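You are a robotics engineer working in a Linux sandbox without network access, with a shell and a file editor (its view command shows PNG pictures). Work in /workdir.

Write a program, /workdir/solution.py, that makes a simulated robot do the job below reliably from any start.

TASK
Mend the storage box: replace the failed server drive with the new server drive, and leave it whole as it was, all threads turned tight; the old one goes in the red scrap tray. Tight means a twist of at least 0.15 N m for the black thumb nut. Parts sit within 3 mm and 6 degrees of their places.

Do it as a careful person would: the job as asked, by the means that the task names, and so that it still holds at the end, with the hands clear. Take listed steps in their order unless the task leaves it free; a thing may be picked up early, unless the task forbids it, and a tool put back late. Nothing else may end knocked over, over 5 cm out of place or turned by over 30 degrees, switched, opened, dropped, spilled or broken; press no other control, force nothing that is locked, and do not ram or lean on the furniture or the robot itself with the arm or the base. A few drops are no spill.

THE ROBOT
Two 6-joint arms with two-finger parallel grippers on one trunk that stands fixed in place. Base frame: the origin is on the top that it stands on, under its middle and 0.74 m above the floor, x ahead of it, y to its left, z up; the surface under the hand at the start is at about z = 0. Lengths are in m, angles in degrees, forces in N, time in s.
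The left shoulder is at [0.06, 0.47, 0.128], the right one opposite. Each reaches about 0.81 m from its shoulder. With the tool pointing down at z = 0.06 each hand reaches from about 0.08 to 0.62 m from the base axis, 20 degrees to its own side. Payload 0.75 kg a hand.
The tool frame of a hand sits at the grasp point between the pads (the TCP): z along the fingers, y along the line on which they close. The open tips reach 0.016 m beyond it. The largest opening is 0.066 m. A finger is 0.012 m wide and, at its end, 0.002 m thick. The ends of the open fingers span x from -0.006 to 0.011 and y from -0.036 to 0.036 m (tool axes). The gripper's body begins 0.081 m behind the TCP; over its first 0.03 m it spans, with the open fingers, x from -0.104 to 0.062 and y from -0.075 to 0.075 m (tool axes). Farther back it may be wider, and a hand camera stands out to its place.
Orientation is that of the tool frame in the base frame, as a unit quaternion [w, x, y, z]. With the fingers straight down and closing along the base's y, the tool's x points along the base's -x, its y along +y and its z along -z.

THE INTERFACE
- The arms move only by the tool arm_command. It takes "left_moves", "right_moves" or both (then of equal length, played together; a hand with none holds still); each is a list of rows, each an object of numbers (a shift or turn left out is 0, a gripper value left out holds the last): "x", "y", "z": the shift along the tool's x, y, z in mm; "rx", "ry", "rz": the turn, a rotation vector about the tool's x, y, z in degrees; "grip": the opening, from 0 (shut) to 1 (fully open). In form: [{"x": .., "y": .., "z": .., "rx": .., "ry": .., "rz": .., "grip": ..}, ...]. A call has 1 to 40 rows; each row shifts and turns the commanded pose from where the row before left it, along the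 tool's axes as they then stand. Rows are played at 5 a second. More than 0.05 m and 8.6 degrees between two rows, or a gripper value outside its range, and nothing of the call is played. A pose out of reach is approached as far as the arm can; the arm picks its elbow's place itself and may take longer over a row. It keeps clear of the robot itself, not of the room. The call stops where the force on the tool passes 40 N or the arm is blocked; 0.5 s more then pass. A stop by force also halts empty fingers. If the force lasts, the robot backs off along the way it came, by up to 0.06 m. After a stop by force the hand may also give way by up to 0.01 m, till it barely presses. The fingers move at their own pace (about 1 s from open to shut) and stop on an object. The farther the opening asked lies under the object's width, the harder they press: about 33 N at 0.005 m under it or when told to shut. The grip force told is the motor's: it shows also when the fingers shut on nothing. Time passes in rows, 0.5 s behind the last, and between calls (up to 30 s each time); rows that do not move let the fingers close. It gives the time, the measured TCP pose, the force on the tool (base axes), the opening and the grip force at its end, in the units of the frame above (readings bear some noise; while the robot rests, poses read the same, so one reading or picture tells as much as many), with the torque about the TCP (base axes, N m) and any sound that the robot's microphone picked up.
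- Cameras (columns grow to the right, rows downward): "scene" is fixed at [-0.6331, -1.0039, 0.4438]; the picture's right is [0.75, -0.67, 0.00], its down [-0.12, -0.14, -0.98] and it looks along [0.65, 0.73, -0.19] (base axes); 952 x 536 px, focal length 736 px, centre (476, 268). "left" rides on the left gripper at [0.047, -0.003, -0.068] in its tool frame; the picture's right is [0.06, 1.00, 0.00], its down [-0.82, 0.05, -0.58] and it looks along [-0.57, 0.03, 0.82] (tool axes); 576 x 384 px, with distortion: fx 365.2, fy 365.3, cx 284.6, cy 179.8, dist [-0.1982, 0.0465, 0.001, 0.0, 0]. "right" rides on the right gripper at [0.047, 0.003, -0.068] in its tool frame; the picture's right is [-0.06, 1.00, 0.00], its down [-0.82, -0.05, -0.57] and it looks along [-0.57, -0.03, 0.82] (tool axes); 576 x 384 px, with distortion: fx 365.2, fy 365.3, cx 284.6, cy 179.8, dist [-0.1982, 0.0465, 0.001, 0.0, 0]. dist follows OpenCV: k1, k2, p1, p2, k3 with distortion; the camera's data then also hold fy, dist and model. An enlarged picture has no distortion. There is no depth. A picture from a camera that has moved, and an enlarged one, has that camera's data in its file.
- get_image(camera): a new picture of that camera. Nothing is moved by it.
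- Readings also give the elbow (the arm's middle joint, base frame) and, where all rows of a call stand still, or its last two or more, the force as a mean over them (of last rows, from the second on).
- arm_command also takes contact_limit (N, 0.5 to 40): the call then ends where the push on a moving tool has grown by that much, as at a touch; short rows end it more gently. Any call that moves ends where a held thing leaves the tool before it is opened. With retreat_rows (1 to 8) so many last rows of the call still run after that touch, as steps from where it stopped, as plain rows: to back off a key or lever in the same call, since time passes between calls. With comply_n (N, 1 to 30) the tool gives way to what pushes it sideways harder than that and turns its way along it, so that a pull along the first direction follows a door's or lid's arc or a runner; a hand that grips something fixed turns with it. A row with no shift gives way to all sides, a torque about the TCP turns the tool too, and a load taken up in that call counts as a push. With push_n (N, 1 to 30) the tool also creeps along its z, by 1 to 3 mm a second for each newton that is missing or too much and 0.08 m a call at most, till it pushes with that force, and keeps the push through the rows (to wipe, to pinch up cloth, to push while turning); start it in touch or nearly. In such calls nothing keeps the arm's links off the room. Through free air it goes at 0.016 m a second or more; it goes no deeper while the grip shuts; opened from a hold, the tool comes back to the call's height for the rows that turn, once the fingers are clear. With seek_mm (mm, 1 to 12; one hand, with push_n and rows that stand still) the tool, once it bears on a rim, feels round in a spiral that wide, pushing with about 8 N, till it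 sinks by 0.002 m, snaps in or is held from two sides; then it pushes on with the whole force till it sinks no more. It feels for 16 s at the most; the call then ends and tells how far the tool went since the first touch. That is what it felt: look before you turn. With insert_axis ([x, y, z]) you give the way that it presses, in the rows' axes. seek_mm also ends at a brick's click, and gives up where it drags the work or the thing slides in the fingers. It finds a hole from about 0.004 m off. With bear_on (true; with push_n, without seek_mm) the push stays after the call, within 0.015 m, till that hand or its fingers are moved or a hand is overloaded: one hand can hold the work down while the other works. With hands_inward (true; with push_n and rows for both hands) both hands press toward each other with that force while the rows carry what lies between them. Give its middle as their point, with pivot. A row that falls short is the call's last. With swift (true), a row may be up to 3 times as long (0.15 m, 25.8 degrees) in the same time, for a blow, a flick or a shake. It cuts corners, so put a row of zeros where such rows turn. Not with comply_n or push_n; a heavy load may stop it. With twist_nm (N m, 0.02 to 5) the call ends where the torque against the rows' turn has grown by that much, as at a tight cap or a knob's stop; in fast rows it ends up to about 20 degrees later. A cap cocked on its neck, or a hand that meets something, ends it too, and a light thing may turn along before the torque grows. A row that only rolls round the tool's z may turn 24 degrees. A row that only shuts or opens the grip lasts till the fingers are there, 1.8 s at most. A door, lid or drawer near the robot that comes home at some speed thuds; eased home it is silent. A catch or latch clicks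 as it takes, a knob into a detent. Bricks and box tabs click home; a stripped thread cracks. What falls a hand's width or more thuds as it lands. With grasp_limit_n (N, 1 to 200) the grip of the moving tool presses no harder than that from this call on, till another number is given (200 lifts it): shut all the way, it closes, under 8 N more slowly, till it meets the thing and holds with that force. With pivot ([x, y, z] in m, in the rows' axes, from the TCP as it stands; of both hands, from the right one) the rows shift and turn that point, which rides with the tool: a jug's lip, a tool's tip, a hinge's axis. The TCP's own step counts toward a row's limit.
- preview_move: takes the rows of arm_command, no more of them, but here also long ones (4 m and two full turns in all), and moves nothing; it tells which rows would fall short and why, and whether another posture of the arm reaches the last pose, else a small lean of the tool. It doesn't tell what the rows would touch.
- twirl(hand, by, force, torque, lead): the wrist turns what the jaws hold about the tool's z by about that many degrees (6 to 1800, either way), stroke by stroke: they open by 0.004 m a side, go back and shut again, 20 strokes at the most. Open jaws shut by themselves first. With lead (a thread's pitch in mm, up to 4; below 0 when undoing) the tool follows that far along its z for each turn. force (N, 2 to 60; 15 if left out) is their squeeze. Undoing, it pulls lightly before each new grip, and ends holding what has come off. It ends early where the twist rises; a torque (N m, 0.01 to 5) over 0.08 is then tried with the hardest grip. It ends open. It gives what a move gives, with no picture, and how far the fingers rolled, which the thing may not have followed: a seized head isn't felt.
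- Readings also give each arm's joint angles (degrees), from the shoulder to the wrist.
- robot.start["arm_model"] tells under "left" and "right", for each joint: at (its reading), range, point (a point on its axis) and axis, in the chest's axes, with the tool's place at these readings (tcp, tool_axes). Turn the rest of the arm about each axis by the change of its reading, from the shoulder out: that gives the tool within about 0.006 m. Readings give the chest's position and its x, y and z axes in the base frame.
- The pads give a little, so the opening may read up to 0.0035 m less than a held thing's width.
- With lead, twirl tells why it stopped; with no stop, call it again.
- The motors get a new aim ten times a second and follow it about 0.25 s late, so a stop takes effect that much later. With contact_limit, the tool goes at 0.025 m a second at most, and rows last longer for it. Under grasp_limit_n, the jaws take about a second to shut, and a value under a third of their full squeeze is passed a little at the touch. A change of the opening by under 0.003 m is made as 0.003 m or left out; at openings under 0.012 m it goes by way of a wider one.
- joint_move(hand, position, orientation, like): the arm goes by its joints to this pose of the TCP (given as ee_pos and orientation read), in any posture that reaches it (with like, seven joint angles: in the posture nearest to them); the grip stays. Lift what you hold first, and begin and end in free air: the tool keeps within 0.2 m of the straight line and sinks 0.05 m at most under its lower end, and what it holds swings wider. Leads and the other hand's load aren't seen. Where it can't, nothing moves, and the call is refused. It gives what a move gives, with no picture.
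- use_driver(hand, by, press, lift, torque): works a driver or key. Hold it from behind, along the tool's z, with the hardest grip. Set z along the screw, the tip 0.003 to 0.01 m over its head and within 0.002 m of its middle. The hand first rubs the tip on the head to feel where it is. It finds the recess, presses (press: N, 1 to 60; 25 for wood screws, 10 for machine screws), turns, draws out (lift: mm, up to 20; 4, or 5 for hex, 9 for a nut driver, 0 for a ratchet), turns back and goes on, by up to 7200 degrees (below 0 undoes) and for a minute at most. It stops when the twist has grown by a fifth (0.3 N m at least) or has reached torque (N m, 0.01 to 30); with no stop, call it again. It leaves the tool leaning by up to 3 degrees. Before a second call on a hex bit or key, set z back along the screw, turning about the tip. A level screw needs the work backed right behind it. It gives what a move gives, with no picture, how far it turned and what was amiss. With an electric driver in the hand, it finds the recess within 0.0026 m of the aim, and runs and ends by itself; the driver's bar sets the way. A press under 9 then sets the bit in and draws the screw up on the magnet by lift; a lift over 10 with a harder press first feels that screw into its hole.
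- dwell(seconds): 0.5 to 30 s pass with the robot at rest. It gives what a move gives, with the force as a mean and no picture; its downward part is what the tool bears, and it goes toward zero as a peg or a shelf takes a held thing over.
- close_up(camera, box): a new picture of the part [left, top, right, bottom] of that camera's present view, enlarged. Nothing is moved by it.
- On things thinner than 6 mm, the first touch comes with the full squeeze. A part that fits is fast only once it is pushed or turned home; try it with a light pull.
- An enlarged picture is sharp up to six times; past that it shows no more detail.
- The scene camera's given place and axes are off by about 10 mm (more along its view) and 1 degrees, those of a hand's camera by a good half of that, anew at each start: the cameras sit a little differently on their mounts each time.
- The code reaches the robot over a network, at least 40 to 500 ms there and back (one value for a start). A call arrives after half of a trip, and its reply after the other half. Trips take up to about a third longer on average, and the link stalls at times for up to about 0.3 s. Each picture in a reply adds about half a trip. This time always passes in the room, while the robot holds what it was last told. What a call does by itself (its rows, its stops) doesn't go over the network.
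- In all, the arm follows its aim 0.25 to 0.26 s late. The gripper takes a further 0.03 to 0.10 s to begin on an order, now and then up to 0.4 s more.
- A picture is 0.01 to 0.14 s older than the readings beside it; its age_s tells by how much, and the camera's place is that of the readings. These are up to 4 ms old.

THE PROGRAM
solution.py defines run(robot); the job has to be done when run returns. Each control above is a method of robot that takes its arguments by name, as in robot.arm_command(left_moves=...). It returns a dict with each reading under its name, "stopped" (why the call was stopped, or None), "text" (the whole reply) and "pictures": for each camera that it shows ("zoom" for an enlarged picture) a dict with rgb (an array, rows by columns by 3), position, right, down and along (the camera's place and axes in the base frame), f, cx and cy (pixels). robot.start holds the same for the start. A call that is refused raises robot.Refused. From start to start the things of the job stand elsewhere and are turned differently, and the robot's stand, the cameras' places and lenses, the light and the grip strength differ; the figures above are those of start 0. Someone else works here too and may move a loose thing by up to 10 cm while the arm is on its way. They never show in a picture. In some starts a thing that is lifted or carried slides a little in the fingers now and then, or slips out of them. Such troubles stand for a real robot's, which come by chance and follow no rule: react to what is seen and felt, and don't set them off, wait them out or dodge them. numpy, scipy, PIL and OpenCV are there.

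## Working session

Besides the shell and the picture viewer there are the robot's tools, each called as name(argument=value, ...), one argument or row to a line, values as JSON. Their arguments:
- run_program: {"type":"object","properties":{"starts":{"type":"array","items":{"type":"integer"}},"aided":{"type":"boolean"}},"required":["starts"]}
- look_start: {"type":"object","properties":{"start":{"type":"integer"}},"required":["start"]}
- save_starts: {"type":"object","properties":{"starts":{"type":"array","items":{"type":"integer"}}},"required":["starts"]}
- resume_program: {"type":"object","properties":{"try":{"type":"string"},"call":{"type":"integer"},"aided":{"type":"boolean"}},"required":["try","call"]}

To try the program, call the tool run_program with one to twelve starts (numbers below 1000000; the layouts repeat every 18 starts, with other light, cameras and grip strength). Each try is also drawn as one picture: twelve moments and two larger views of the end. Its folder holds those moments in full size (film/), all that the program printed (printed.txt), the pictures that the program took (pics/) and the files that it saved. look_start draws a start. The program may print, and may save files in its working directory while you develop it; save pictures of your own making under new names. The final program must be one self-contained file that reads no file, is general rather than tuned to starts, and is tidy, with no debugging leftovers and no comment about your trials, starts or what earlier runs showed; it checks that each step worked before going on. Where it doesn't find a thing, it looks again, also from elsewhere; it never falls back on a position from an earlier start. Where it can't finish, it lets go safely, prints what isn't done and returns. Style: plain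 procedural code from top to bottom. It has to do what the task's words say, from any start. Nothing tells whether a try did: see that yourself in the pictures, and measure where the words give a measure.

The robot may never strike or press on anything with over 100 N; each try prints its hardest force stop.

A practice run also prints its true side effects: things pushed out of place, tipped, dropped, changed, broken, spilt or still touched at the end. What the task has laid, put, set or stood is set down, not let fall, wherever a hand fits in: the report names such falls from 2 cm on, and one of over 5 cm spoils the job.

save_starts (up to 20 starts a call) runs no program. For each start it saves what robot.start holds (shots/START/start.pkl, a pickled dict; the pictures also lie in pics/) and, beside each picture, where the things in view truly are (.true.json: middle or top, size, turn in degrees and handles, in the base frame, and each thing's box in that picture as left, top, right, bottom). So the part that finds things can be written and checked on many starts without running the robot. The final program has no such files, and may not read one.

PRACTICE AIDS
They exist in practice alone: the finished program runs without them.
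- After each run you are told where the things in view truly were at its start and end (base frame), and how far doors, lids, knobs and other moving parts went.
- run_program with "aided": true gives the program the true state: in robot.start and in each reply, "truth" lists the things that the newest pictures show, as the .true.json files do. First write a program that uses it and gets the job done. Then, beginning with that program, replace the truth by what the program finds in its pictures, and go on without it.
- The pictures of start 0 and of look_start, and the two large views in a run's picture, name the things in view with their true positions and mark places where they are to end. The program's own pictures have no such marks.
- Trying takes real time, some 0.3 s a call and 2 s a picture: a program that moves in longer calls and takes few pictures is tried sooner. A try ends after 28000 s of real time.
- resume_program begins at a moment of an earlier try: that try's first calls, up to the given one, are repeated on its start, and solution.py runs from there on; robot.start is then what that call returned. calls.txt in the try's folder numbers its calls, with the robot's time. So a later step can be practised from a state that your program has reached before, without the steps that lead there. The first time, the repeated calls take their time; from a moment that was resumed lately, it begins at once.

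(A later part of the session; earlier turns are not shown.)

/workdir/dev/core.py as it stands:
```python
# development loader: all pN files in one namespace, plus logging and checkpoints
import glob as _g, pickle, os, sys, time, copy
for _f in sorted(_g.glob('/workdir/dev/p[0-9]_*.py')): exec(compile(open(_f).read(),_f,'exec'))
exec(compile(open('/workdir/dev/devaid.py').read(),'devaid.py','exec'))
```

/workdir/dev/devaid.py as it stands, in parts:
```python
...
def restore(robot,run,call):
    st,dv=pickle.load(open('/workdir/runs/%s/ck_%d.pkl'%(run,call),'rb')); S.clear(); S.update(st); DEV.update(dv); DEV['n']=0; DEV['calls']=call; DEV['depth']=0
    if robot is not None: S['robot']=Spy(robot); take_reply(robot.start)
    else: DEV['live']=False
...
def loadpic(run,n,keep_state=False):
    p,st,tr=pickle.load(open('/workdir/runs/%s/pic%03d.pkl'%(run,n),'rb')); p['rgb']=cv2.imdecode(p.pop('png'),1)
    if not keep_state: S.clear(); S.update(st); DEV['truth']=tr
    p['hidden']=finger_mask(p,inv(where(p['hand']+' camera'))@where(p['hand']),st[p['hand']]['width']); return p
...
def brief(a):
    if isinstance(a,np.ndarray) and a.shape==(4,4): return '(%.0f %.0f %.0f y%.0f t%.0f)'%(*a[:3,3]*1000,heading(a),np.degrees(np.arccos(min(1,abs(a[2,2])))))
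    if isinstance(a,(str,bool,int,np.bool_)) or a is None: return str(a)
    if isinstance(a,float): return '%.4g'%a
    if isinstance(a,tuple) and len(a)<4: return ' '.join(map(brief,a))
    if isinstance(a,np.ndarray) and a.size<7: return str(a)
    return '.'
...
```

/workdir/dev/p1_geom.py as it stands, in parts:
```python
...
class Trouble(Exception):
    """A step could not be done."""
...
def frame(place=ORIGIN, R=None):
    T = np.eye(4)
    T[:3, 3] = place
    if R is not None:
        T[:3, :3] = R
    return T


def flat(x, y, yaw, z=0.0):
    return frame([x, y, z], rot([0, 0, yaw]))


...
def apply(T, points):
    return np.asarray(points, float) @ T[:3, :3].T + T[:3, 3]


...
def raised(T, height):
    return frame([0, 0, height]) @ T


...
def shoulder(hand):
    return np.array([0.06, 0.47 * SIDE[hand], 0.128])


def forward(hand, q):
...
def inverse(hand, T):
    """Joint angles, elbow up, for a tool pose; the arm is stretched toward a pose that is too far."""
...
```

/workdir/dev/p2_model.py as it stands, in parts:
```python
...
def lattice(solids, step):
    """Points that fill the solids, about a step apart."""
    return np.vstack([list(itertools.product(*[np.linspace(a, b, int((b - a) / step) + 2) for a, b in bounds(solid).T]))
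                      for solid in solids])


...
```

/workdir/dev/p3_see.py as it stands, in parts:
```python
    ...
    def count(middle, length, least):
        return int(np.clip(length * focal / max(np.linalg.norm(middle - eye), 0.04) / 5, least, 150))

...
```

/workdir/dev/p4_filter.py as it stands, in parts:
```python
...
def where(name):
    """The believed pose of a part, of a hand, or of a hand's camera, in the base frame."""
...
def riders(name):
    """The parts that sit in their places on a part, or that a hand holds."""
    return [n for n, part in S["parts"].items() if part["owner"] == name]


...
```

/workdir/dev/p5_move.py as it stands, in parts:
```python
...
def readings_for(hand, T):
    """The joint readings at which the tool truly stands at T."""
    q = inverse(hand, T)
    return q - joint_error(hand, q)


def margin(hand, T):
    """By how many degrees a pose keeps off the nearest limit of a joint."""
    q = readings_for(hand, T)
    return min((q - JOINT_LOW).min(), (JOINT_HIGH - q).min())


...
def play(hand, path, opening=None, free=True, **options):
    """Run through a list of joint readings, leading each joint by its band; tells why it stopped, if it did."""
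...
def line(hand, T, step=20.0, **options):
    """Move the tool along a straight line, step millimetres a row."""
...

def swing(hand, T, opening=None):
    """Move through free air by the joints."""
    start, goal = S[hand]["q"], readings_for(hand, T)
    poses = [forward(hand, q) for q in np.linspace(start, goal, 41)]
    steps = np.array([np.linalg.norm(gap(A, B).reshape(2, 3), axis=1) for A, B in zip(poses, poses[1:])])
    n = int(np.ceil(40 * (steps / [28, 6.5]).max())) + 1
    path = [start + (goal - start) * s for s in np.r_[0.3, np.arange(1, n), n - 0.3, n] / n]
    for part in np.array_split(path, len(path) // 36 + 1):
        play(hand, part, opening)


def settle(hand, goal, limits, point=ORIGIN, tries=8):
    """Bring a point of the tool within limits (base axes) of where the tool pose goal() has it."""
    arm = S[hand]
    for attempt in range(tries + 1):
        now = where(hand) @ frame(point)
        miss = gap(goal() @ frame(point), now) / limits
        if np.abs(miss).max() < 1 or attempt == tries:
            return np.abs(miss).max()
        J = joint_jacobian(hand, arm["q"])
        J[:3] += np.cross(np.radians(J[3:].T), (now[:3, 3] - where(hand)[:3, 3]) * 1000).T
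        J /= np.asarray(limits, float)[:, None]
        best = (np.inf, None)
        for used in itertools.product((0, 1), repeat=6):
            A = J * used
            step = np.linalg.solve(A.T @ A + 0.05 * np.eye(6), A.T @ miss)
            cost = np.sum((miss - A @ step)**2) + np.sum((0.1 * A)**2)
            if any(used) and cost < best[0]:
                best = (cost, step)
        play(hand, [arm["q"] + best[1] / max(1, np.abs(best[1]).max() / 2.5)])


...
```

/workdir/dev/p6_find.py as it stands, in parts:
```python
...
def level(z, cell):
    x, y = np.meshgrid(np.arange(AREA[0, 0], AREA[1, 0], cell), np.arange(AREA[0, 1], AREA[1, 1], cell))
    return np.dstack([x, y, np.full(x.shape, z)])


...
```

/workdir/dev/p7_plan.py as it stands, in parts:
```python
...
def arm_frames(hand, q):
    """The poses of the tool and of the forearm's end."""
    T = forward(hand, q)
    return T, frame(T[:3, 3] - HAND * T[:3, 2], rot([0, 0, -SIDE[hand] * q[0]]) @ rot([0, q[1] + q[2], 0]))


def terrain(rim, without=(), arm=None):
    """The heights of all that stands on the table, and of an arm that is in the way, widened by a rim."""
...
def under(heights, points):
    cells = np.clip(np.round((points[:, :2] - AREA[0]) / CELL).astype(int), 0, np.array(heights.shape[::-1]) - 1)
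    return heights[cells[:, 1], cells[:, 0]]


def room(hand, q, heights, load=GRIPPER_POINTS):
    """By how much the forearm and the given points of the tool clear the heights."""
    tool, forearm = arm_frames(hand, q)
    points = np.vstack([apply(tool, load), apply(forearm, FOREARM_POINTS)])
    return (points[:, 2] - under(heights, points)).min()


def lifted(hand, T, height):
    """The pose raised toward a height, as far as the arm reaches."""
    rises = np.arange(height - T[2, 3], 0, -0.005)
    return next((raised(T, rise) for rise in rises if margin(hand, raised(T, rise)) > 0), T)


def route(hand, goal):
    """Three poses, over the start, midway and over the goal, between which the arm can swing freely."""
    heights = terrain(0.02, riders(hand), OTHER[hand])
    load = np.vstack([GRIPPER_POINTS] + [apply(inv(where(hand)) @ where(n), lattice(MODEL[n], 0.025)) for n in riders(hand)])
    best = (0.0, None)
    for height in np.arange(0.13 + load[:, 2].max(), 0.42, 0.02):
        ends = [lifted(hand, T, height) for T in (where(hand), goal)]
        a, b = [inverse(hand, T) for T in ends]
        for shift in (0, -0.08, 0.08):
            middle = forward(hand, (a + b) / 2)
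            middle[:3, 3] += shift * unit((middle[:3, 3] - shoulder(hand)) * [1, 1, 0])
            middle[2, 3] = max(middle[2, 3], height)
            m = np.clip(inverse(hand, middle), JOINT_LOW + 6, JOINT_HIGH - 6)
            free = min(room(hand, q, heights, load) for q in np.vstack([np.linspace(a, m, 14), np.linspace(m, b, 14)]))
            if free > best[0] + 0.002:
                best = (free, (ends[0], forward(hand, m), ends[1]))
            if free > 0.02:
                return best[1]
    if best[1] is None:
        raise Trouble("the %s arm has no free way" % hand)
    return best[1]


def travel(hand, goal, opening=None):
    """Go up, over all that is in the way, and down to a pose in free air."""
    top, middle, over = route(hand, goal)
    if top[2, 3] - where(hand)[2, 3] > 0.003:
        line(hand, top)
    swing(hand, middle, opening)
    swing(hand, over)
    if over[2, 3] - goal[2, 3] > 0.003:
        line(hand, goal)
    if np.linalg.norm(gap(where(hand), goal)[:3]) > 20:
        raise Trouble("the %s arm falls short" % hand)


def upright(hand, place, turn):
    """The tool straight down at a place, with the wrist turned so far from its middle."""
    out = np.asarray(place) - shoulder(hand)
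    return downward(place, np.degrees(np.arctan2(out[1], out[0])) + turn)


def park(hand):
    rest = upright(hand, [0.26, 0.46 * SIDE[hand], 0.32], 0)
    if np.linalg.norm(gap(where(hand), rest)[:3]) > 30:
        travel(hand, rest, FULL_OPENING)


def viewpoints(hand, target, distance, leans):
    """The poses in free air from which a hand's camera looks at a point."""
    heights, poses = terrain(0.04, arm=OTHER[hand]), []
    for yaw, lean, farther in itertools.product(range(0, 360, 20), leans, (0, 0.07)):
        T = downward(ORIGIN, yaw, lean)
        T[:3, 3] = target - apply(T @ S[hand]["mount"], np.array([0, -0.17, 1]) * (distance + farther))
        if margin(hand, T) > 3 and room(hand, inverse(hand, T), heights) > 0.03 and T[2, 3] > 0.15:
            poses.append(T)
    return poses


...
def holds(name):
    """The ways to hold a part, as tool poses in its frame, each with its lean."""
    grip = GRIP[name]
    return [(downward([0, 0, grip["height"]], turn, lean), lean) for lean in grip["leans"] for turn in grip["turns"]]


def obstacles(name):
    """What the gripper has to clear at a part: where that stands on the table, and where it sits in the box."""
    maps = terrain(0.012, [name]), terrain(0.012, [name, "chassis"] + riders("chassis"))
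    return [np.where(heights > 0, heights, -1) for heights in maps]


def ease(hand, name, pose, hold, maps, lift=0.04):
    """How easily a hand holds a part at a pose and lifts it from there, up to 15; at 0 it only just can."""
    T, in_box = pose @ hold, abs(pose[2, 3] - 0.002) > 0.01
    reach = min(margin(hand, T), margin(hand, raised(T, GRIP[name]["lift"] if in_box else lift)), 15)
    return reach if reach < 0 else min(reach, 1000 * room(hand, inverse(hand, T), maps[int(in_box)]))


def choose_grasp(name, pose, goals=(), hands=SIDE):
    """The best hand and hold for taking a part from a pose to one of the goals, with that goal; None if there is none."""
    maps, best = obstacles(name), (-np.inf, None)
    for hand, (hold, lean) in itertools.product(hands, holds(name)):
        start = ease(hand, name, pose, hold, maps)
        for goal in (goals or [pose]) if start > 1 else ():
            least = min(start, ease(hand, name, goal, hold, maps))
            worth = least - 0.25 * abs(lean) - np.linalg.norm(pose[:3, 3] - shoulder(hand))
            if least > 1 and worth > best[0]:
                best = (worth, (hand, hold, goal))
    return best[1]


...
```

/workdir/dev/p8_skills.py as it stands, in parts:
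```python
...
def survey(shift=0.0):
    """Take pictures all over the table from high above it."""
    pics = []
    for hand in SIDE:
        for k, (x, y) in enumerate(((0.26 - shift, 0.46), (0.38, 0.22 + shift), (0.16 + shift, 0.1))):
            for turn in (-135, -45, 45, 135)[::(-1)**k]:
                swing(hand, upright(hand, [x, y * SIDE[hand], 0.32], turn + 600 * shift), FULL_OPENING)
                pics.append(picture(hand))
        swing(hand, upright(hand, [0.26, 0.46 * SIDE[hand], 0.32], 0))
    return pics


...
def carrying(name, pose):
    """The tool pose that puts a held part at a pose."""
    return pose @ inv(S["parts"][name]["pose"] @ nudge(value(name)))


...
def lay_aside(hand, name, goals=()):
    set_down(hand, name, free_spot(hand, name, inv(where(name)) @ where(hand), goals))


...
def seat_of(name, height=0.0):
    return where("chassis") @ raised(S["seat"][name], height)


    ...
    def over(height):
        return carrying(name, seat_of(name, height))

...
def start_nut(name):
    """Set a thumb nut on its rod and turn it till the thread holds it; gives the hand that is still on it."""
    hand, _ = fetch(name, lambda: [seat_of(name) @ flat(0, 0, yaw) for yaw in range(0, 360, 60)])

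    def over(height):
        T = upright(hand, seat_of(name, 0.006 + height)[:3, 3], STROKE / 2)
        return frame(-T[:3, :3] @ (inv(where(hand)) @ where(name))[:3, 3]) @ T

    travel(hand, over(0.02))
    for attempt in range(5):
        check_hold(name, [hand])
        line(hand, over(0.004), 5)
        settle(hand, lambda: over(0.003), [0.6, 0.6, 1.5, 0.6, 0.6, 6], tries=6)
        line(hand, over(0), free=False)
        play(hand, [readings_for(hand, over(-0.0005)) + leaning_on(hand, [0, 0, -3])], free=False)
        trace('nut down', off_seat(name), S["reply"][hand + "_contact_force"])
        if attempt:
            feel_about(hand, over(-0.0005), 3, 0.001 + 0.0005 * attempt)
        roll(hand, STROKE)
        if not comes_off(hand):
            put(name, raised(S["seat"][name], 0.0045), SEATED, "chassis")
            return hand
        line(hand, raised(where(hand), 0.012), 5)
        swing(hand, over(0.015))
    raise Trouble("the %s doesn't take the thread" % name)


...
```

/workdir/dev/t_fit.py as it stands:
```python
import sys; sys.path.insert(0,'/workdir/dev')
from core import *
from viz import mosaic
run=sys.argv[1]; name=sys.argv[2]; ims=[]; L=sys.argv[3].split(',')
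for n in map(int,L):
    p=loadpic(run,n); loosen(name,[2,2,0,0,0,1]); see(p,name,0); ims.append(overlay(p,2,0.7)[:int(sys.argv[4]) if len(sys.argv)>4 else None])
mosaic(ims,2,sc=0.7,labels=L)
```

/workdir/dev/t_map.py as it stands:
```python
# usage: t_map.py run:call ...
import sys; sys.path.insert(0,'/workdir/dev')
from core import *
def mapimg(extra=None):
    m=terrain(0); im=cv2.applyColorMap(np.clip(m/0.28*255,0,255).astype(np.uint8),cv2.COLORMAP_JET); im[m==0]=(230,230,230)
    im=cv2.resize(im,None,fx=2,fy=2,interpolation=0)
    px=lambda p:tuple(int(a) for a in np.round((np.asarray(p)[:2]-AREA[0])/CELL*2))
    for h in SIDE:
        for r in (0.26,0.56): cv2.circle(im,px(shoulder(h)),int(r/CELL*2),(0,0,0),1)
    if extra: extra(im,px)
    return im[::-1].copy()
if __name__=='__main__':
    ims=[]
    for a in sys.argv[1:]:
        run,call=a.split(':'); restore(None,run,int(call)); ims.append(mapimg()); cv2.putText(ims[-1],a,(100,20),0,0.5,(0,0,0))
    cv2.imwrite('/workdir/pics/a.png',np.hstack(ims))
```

View /workdir/pics/a.png

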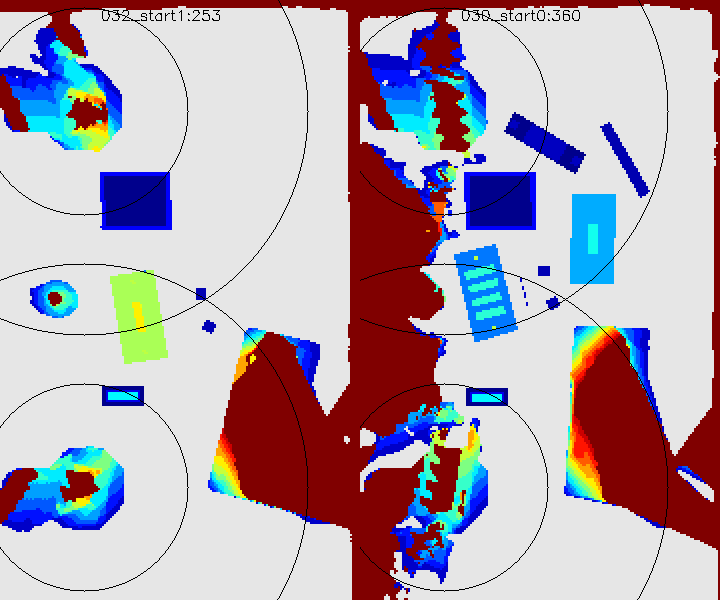

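```bash
cd /workdir && python3 - <<'E'
def sub(p,a,b):
    s=open(p).read(); assert s.count(a)==1,(p,a,s.count(a)); open(p,'w').write(s.replace(a,b))
def cut(p,a,b,new):
    s=open(p).read(); i=s.index(a); j=s.index(b,i) if b else len(s); open(p,'w').write(s[:i]+new+s[j:])
p='dev/p7_plan.py'
cut(p,'def room(','def lifted','''def room(hand, q, heights, load=GRIPPER_POINTS):
    """By how much each point of the forearm, and each given point of the tool, clears the heights."""
    tool, forearm = arm_frames(hand, q)
    points = np.vstack([apply(tool, load), apply(forearm, FOREARM_POINTS)])
    return points[:, 2] - under(heights, points)


''')
cut(p,'def route(','def upright','''def route(hand, goal):
    """Four poses, from over the start to over the goal, through which the arm can swing freely; None if there are none."""
    heights = terrain(0.02, riders(hand), OTHER[hand])
    load = np.vstack([GRIPPER_POINTS] + [apply(inv(where(hand)) @ where(n), lattice(MODEL[n], 0.025)) for n in riders(hand)])
    levels = np.arange(0.13 + load[:, 2].max(), 0.42, 0.02)
    ends = [[inverse(hand, lifted(hand, T, height)) for T in (where(hand), goal)] for height in levels]
    rng, best = np.random.default_rng(0), (np.inf, 0, np.zeros((2, 3)), [], 0.0)
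    for attempt in range(250):
        k, detours = attempt, best[2]
        if attempt >= len(levels):
            k = np.clip(best[1] + rng.integers(-1, 2), 0, len(levels) - 1)
            detours = detours + rng.normal(size=(2, 3)) * [0.03, 0.03, 20] * rng.random() * 2
        way = list(np.linspace(*ends[k], 4))
        for i, (x, y, turn) in enumerate(detours, 1):
            T = forward(hand, way[i])
            T = frame([x, y, max(levels[k] - T[2, 3], 0)]) @ T @ flat(0, 0, turn)
            way[i] = np.clip(inverse(hand, T), JOINT_LOW + 6, JOINT_HIGH - 6)
        free = np.array([room(hand, q, heights, load) for a, b in zip(way, way[1:]) for q in np.linspace(a, b, 10)])
        lack = np.maximum(0.02 - free, 0).sum()
        if lack < best[0]:
            best = (lack, k, detours, way, free.min())
        if lack == 0 or attempt > 40 and best[4] > 0:
            return [forward(hand, q) for q in best[3]]
    return None


def travel(hand, goal, opening=None):
    """Go up, over all that is in the way, and down to a pose in free air."""
    step = gap(goal, where(hand))
    if np.linalg.norm(step[:2]) < 15 and np.linalg.norm(step[3:]) < 10:
        return line(hand, goal, opening=opening)
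    poses = route(hand, goal)
    if not poses:
        raise Trouble("the %s arm has no free way" % hand)
    if poses[0][2, 3] - where(hand)[2, 3] > 0.003:
        line(hand, poses[0])
    swing(hand, poses[1:], opening)
    if poses[-1][2, 3] - goal[2, 3] > 0.003:
        line(hand, goal)
    if np.linalg.norm(gap(where(hand), goal)[:3]) > 20:
        raise Trouble("the %s arm falls short" % hand)


''')
sub(p,'room(hand, inverse(hand, T), heights) > 0.03','room(hand, inverse(hand, T), heights).min() > 0.03')
sub(p,'1000 * room(hand, inverse(hand, T), maps[int(in_box)]))','1000 * room(hand, inverse(hand, T), maps[int(in_box)]).min())')
cut(p,'def choose_grasp',None,'''def bare_places(hand, name):
    """The places on the table that a hand reaches, the handiest first, and a map of how much bare table is round each."""
    space = cv2.distanceTransform((terrain(0, [name]) == 0).astype(np.uint8), cv2.DIST_L2, 5) * CELL
    places = level(0, 0.02).reshape(-1, 3)
    reach = np.linalg.norm(places[:, :2] - shoulder(hand)[:2], axis=1)
    effort = np.linalg.norm(places - where("chassis")[:3, 3], axis=1) + 2 * np.maximum(reach - 0.46, 0)
    good = (reach > 0.26) & (reach < 0.56) & (places[:, 0] > 0.05) & (under(space, places) > 0.025)
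    return places[good][np.argsort(effort[good])], space


def choose_grasp(name, pose, goals=()):
    """The best hand and hold for taking a part from a pose to one of the goals, with that goal; None if there is none."""
    maps, best = obstacles(name), (-np.inf, None)
    for hand in SIDE:
        elbow_room = np.log(1 + len(bare_places(hand, name)[0])) if name in ON_RODS else 0
        for hold, lean in holds(name):
            start = ease(hand, name, pose, hold, maps)
            for goal in (goals or [pose]) if start > 1 else ():
                least = min(start, ease(hand, name, goal, hold, maps))
                worth = least - 0.25 * abs(lean) - np.linalg.norm(pose[:3, 3] - shoulder(hand)) + 3 * elbow_room
                if least > 1 and worth > best[0]:
                    best = (worth, (hand, hold, goal))
    return best[1]


def free_spot(hand, name, goals=()):
    """A pose on the bare table for a held part; with goals, one from which the other hand can take it to one of them."""
    hold, maps, corners = inv(where(name)) @ where(hand), obstacles(name), lattice(MODEL[name], 0.02)
    places, space = bare_places(hand, name)
    other, barred = OTHER[hand], []
    for rim, least in ((0.05, 10), (0.035, 6), (0.02, 2)):
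        onward = [way for way, _ in holds(name) if any(ease(other, name, goal, way, maps) > least for goal in goals)]
        for place, yaw in itertools.product(places[under(space, places) > rim], range(0, 360, 30)):
            pose = flat(*place[:2], yaw)
            if (under(space, apply(pose, corners)).min() > rim and ease(hand, name, pose, hold, maps, 0.12) > least
                    and (not goals or any(ease(other, name, pose, way, maps, 0.08) > least for way in onward))
                    and all(np.linalg.norm(gap(pose, tried) / [80, 80, 80, 45, 45, 45]) > 1 for tried in barred)):
                if route(hand, raised(pose, 0.04) @ hold):
                    return pose
                barred.append(pose)
    raise Trouble("there is no free spot for the " + name)
''')
cut('dev/p5_move.py','def swing','def settle','''def swing(hand, poses, opening=None):
    """Move through free air by the joints, from pose to pose."""
    knots = [S[hand]["q"]] + [readings_for(hand, T) for T in poses]
    fine = np.vstack([np.linspace(a, b, 20) for a, b in zip(knots, knots[1:])])
    steps = [np.linalg.norm(gap(forward(hand, a), forward(hand, b)).reshape(2, 3), axis=1) for a, b in zip(fine, fine[1:])]
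    rows = np.r_[0, np.cumsum((np.array(steps) / [28, 6.5]).max(1))]
    n = int(rows[-1]) + 2
    path = np.array([np.interp(np.r_[0.3, np.arange(1, n), n - 0.3, n] / n * rows[-1], rows, joint) for joint in fine.T]).T
    for part in np.array_split(path, len(path) // 36 + 1):
        play(hand, part, opening)


''')
p='dev/p8_skills.py'
sub(p,'swing(hand, upright(hand, [x, y * SIDE[hand], 0.32], turn + 600 * shift), FULL_OPENING)','swing(hand, [upright(hand, [x, y * SIDE[hand], 0.32], turn + 600 * shift)], FULL_OPENING)')
sub(p,'swing(hand, upright(hand, [0.26, 0.46 * SIDE[hand], 0.32], 0))','swing(hand, [rest_pose(hand)])')
sub(p,'swing(hand, over(0.015))','swing(hand, [over(0.015)])')
sub(p,'free_spot(hand, name, inv(where(name)) @ where(hand), goals)','free_spot(hand, name, goals)')
sub('dev/p9_job.py','swing(hand, upright(hand, [0.26, 0.46 * SIDE[hand], 0.32], 0))','swing(hand, [rest_pose(hand)])')
cut('dev/p7_plan.py','def park','def viewpoints','''def rest_pose(hand):
    return upright(hand, [0.26, 0.46 * SIDE[hand], 0.32], 0)


def park(hand):
    if np.linalg.norm(gap(where(hand), rest_pose(hand))[:3]) > 30:
        travel(hand, rest_pose(hand), FULL_OPENING)


''')
E
cat > dev/t_route.py <<'E'
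import sys; sys.path.insert(0,'/workdir/dev')
from t_map import *
restore(None,'032_start1',253); H=S['heights']; L={h:S[h]['lens'] for h in SIDE}
t=time.time(); print(brief(choose_grasp('hood',where('hood'))),time.time()-t)
loadpic('032_start1',51); S['heights']=H
t=time.time(); P=free_spot('right','hood'); print(brief(P),time.time()-t)
t=time.time(); R=route('right',carrying('hood',raised(P,.04))); print([brief(T) for T in R],time.time()-t)
def extra(im,px):
    W=[inverse('right',T) for T in R]
    for a,b in zip(W,W[1:]):
        for q in np.linspace(a,b,4):
            T=forward('right',q)@inv(where('right'))@where('hood')
            cv2.polylines(im,[np.array([px(apply(T,[x,y,0])) for x,y in ((.11,.052),(.11,-.052),(-.11,-.052),(-.11,.052))])],True,(255,0,255))
cv2.imwrite('/workdir/pics/a.png',mapimg(extra))
E
python3 dev/t_route.py
```

```text
right (0 0 110 y180 t0) (195 -45 69 y-80 t0) 0.01414179801940918
(310 -570 0 y-30 t0) 0.2322406768798828
['(196 -45 320 y99 t1)', '(193 -205 402 y105 t8)', '(285 -563 402 y-162 t8)', '(310 -570 390 y150 t0)'] 0.17298221588134766
```

View /workdir/pics/a.png

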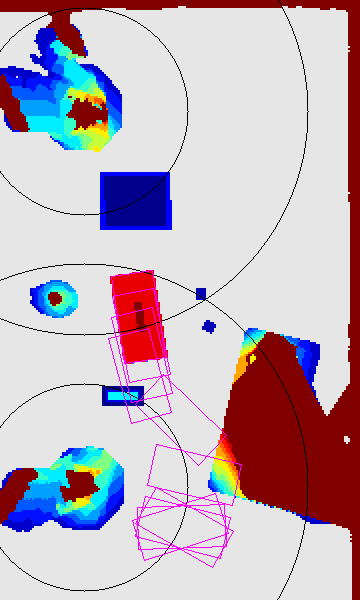

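```bash
cd /workdir && python3 - <<'E'
def sub(p,a,b):
    s=open(p).read(); assert s.count(a)==1,(p,a,s.count(a)); open(p,'w').write(s.replace(a,b))
p='dev/p7_plan.py'
sub(p,'''    good = (reach > 0.26)''','''    effort += 4 * np.minimum(under(space, places), 0.11)  # small parts go into niches
    good = (reach > 0.26)''')
E
cat > dev/ed.py <<'E'
def sub(p,a,b):
    p='/workdir/dev/'+p; s=open(p).read(); assert s.count(a)==1,(p,a,s.count(a)); open(p,'w').write(s.replace(a,b))
def cut(p,a,b,new):
    p='/workdir/dev/'+p; s=open(p).read(); assert s.count(a)==1,(p,a,s.count(a)); i=s.index(a); j=s.index(b,i) if b else len(s); open(p,'w').write(s[:i]+new+s[j:])
E
```

```text
(no output)
```

run_program(
  starts=[0,1,3,4,5,7],
  aided=true,
)

```text
start 0: the program ran to its end; ended at 1597 s after 754 calls; force stops 0; side effects: none; picture: runs/033_start0/film.png
truly, at the start (base frame, m): storage box chassis middle [0.154, 0.017, 0.079], turned -76.0 degrees; storage box hood middle [0.154, 0.017, 0.125], turned -76.0 degrees; new server drive middle [0.158, -0.245, 0.054], turned -90.0 degrees; black thumb nut middle [0.132, 0.105, 0.158], turned -76.0 degrees; black thumb nut middle [0.176, -0.07, 0.158], turned -76.0 degrees; red scrap tray middle [0.193, 0.245, 0.018], turned -90.0 degrees; leaflet middle [0.457, -0.28, 0.133], turned -93.0 degrees
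truly, at the end (base frame, m): storage box chassis middle [0.154, 0.018, 0.079], turned -76.0 degrees; storage box hood middle [0.153, 0.018, 0.125], turned -76.0 degrees; black thumb nut middle [0.132, 0.105, 0.158], turned -35.0 degrees; black thumb nut middle [0.176, -0.069, 0.159], turned 118.0 degrees; failed server drive middle [0.19, 0.245, 0.054], turned -90.0 degrees; scrap tray top [0.193, 0.245, 0.004], turned -90.0 degrees; leaflet middle [0.457, -0.28, 0.133], turned -93.0 degrees; red scrap tray middle [0.193, 0.245, 0.018], turned -90.0 degrees
all steps done 754 calls 144 pics

start 1: the program ran to its end; ended at 1697 s after 815 calls; force stops 1, the hardest at 40 N; side effects: none; picture: runs/033_start1/film.png
truly, at the start (base frame, m): storage box chassis middle [0.199, -0.046, 0.079], turned -81.0 degrees; storage box hood middle [0.199, -0.046, 0.125], turned -81.0 degrees; new server drive middle [0.158, -0.245, 0.054], turned -90.0 degrees; black thumb nut middle [0.185, 0.043, 0.158], turned -81.0 degrees; black thumb nut middle [0.212, -0.135, 0.158], turned -81.0 degrees; red scrap tray middle [0.193, 0.245, 0.018], turned -90.0 degrees; leaflet middle [0.51, -0.297, 0.133], turned -104.0 degrees
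truly, at the end (base frame, m): storage box chassis middle [0.198, -0.05, 0.079], turned -81.0 degrees; storage box hood middle [0.197, -0.049, 0.125], turned -81.0 degrees; black thumb nut middle [0.184, 0.039, 0.158], turned 33.0 degrees; black thumb nut middle [0.211, -0.138, 0.159], turned 164.0 degrees; failed server drive middle [0.193, 0.245, 0.054], turned -90.0 degrees; leaflet middle [0.51, -0.297, 0.133], turned -104.0 degrees; red scrap tray middle [0.193, 0.245, 0.018], turned -90.0 degrees
all steps done 815 calls 152 pics

start 3: the program ran to its end; ended at 196 s after 87 calls; force stops 0; side effects: none; picture: runs/033_start3/film.png
truly, at the start (base frame, m): storage box chassis middle [0.113, 0.199, 0.079], turned -82.0 degrees; storage box hood middle [0.113, 0.199, 0.125], turned -82.0 degrees; new server drive middle [0.258, -0.045, 0.054], turned -90.0 degrees; black thumb nut middle [0.1, 0.288, 0.158], turned -82.0 degrees; black thumb nut middle [0.125, 0.11, 0.158], turned -82.0 degrees; scrap tray top [0.33, 0.337, 0.004], turned -89.0 degrees; red scrap tray middle [0.33, 0.337, 0.018], turned -89.0 degrees; leaflet middle [0.461, -0.166, 0.133], turned -75.0 degrees
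truly, at the end (base frame, m): storage box chassis middle [0.113, 0.199, 0.079], turned -82.0 degrees; storage box hood middle [0.113, 0.199, 0.125], turned -82.0 degrees; new server drive middle [0.258, -0.045, 0.054], turned -90.0 degrees; black thumb nut middle [0.1, 0.288, 0.158], turned -82.0 degrees; black thumb nut middle [0.125, 0.11, 0.158], turned -82.0 degrees; scrap tray top [0.33, 0.337, 0.004], turned -89.0 degrees; red scrap tray middle [0.33, 0.337, 0.018], turned -89.0 degrees; leaflet middle [0.461, -0.166, 0.133], turned -75.0 degrees
step 2 TROUBLE the left nut is out of reach #79
step 2 TROUBLE the left nut is out of reach #83
step 2 TROUBLE the left nut is out of reach #86

start 4: the program ran to its end; ended at 1477 s after 772 calls; force stops 0; side effects: none; picture: runs/033_start4/film.png
truly, at the start (base frame, m): storage box chassis middle [0.222, -0.031, 0.079], turned -152.0 degrees; storage box hood middle [0.222, -0.031, 0.125], turned -152.0 degrees; new server drive middle [0.158, -0.245, 0.054], turned -90.0 degrees; black thumb nut middle [0.301, 0.01, 0.158], turned -152.0 degrees; black thumb nut middle [0.142, -0.073, 0.158], turned -152.0 degrees; scrap tray top [0.193, 0.245, 0.004], turned -90.0 degrees; red scrap tray middle [0.193, 0.245, 0.018], turned -90.0 degrees; leaflet middle [0.562, -0.26, 0.133], turned -77.0 degrees
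truly, at the end (base frame, m): storage box chassis middle [0.221, -0.029, 0.079], turned -151.0 degrees; storage box hood middle [0.22, -0.029, 0.125], turned -152.0 degrees; black thumb nut middle [0.3, 0.014, 0.158], turned -117.0 degrees; black thumb nut middle [0.142, -0.072, 0.159], turned 111.0 degrees; failed server drive middle [0.19, 0.247, 0.054], turned -90.0 degrees; scrap tray top [0.193, 0.245, 0.004], turned -90.0 degrees; red scrap tray middle [0.193, 0.245, 0.018], turned -90.0 degrees; leaflet middle [0.562, -0.26, 0.133], turned -77.0 degrees
all steps done 772 calls 145 pics

start 5: the program ran to its end; ended at 1645 s after 735 calls; force stops 0; side effects: none; picture: runs/033_start5/film.png
truly, at the start (base frame, m): storage box chassis middle [0.161, -0.027, 0.079], turned -82.0 degrees; storage box hood middle [0.161, -0.027, 0.125], turned -82.0 degrees; new server drive middle [0.258, -0.195, 0.054], turned -90.0 degrees; black thumb nut middle [0.148, 0.062, 0.158], turned -82.0 degrees; black thumb nut middle [0.174, -0.116, 0.158], turned -82.0 degrees; scrap tray top [0.36, 0.135, 0.004], turned -180.0 degrees; red scrap tray middle [0.36, 0.135, 0.018], turned -180.0 degrees; leaflet middle [0.494, -0.255, 0.133], turned -76.0 degrees
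truly, at the end (base frame, m): storage box chassis middle [0.161, -0.027, 0.079], turned -82.0 degrees; storage box hood middle [0.161, -0.028, 0.125], turned -82.0 degrees; black thumb nut middle [0.148, 0.062, 0.158], turned -54.0 degrees; black thumb nut middle [0.174, -0.116, 0.159], turned -135.0 degrees; failed server drive middle [0.359, 0.133, 0.054], turned -179.0 degrees; scrap tray top [0.36, 0.135, 0.004], turned -180.0 degrees; leaflet middle [0.494, -0.255, 0.133], turned -76.0 degrees
all steps done 735 calls 140 pics

start 7: the program ran to its end; ended at 789 s after 393 calls; force stops 0; side effects: none; picture: runs/033_start7/film.png
truly, at the start (base frame, m): storage box chassis middle [0.182, 0.002, 0.079], turned -46.0 degrees; storage box hood middle [0.182, 0.002, 0.125], turned -46.0 degrees; new server drive middle [0.258, -0.145, 0.054], turned -90.0 degrees; black thumb nut middle [0.119, 0.067, 0.158], turned -46.0 degrees; black thumb nut middle [0.244, -0.062, 0.158], turned -46.0 degrees; scrap tray top [0.334, 0.23, 0.004], turned -98.0 degrees; red scrap tray middle [0.334, 0.23, 0.018], turned -98.0 degrees; leaflet middle [0.519, -0.181, 0.133], turned -71.0 degrees
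truly, at the end (base frame, m): storage box chassis middle [0.181, 0.007, 0.079], turned -46.0 degrees; orange clamp bar middle [0.314, 0.61, 0.007], turned 30.0 degrees; fan bridge middle [0.333, 0.509, 0.009], turned 30.0 degrees; storage box hood middle [0.492, 0.37, 0.056], turned -30.0 degrees; server drive middle [0.144, 0.046, 0.066], turned -46.0 degrees; server drive middle [0.169, 0.02, 0.066], turned -46.0 degrees; new server drive middle [0.258, -0.145, 0.054], turned -90.0 degrees; server drive middle [0.219, -0.032, 0.066], turned -46.0 degrees; black thumb nut middle [0.312, 0.088, 0.008], turned 145.0 degrees; black thumb nut middle [0.071, -0.112, 0.008], turned 173.0 degrees; failed server drive middle [0.33, 0.23, 0.054], turned -97.0 degrees; scrap tray top [0.334, 0.23, 0.004], turned -98.0 degrees; leaflet middle [0.519, -0.181, 0.133], turned -71.0 degrees; red scrap tray middle [0.334, 0.23, 0.018], turned -98.0 degrees
step 10 TROUBLE the new drive is out of reach #380
step 10 TROUBLE the new drive is out of reach #386
step 10 TROUBLE the new drive is out of reach #392
```

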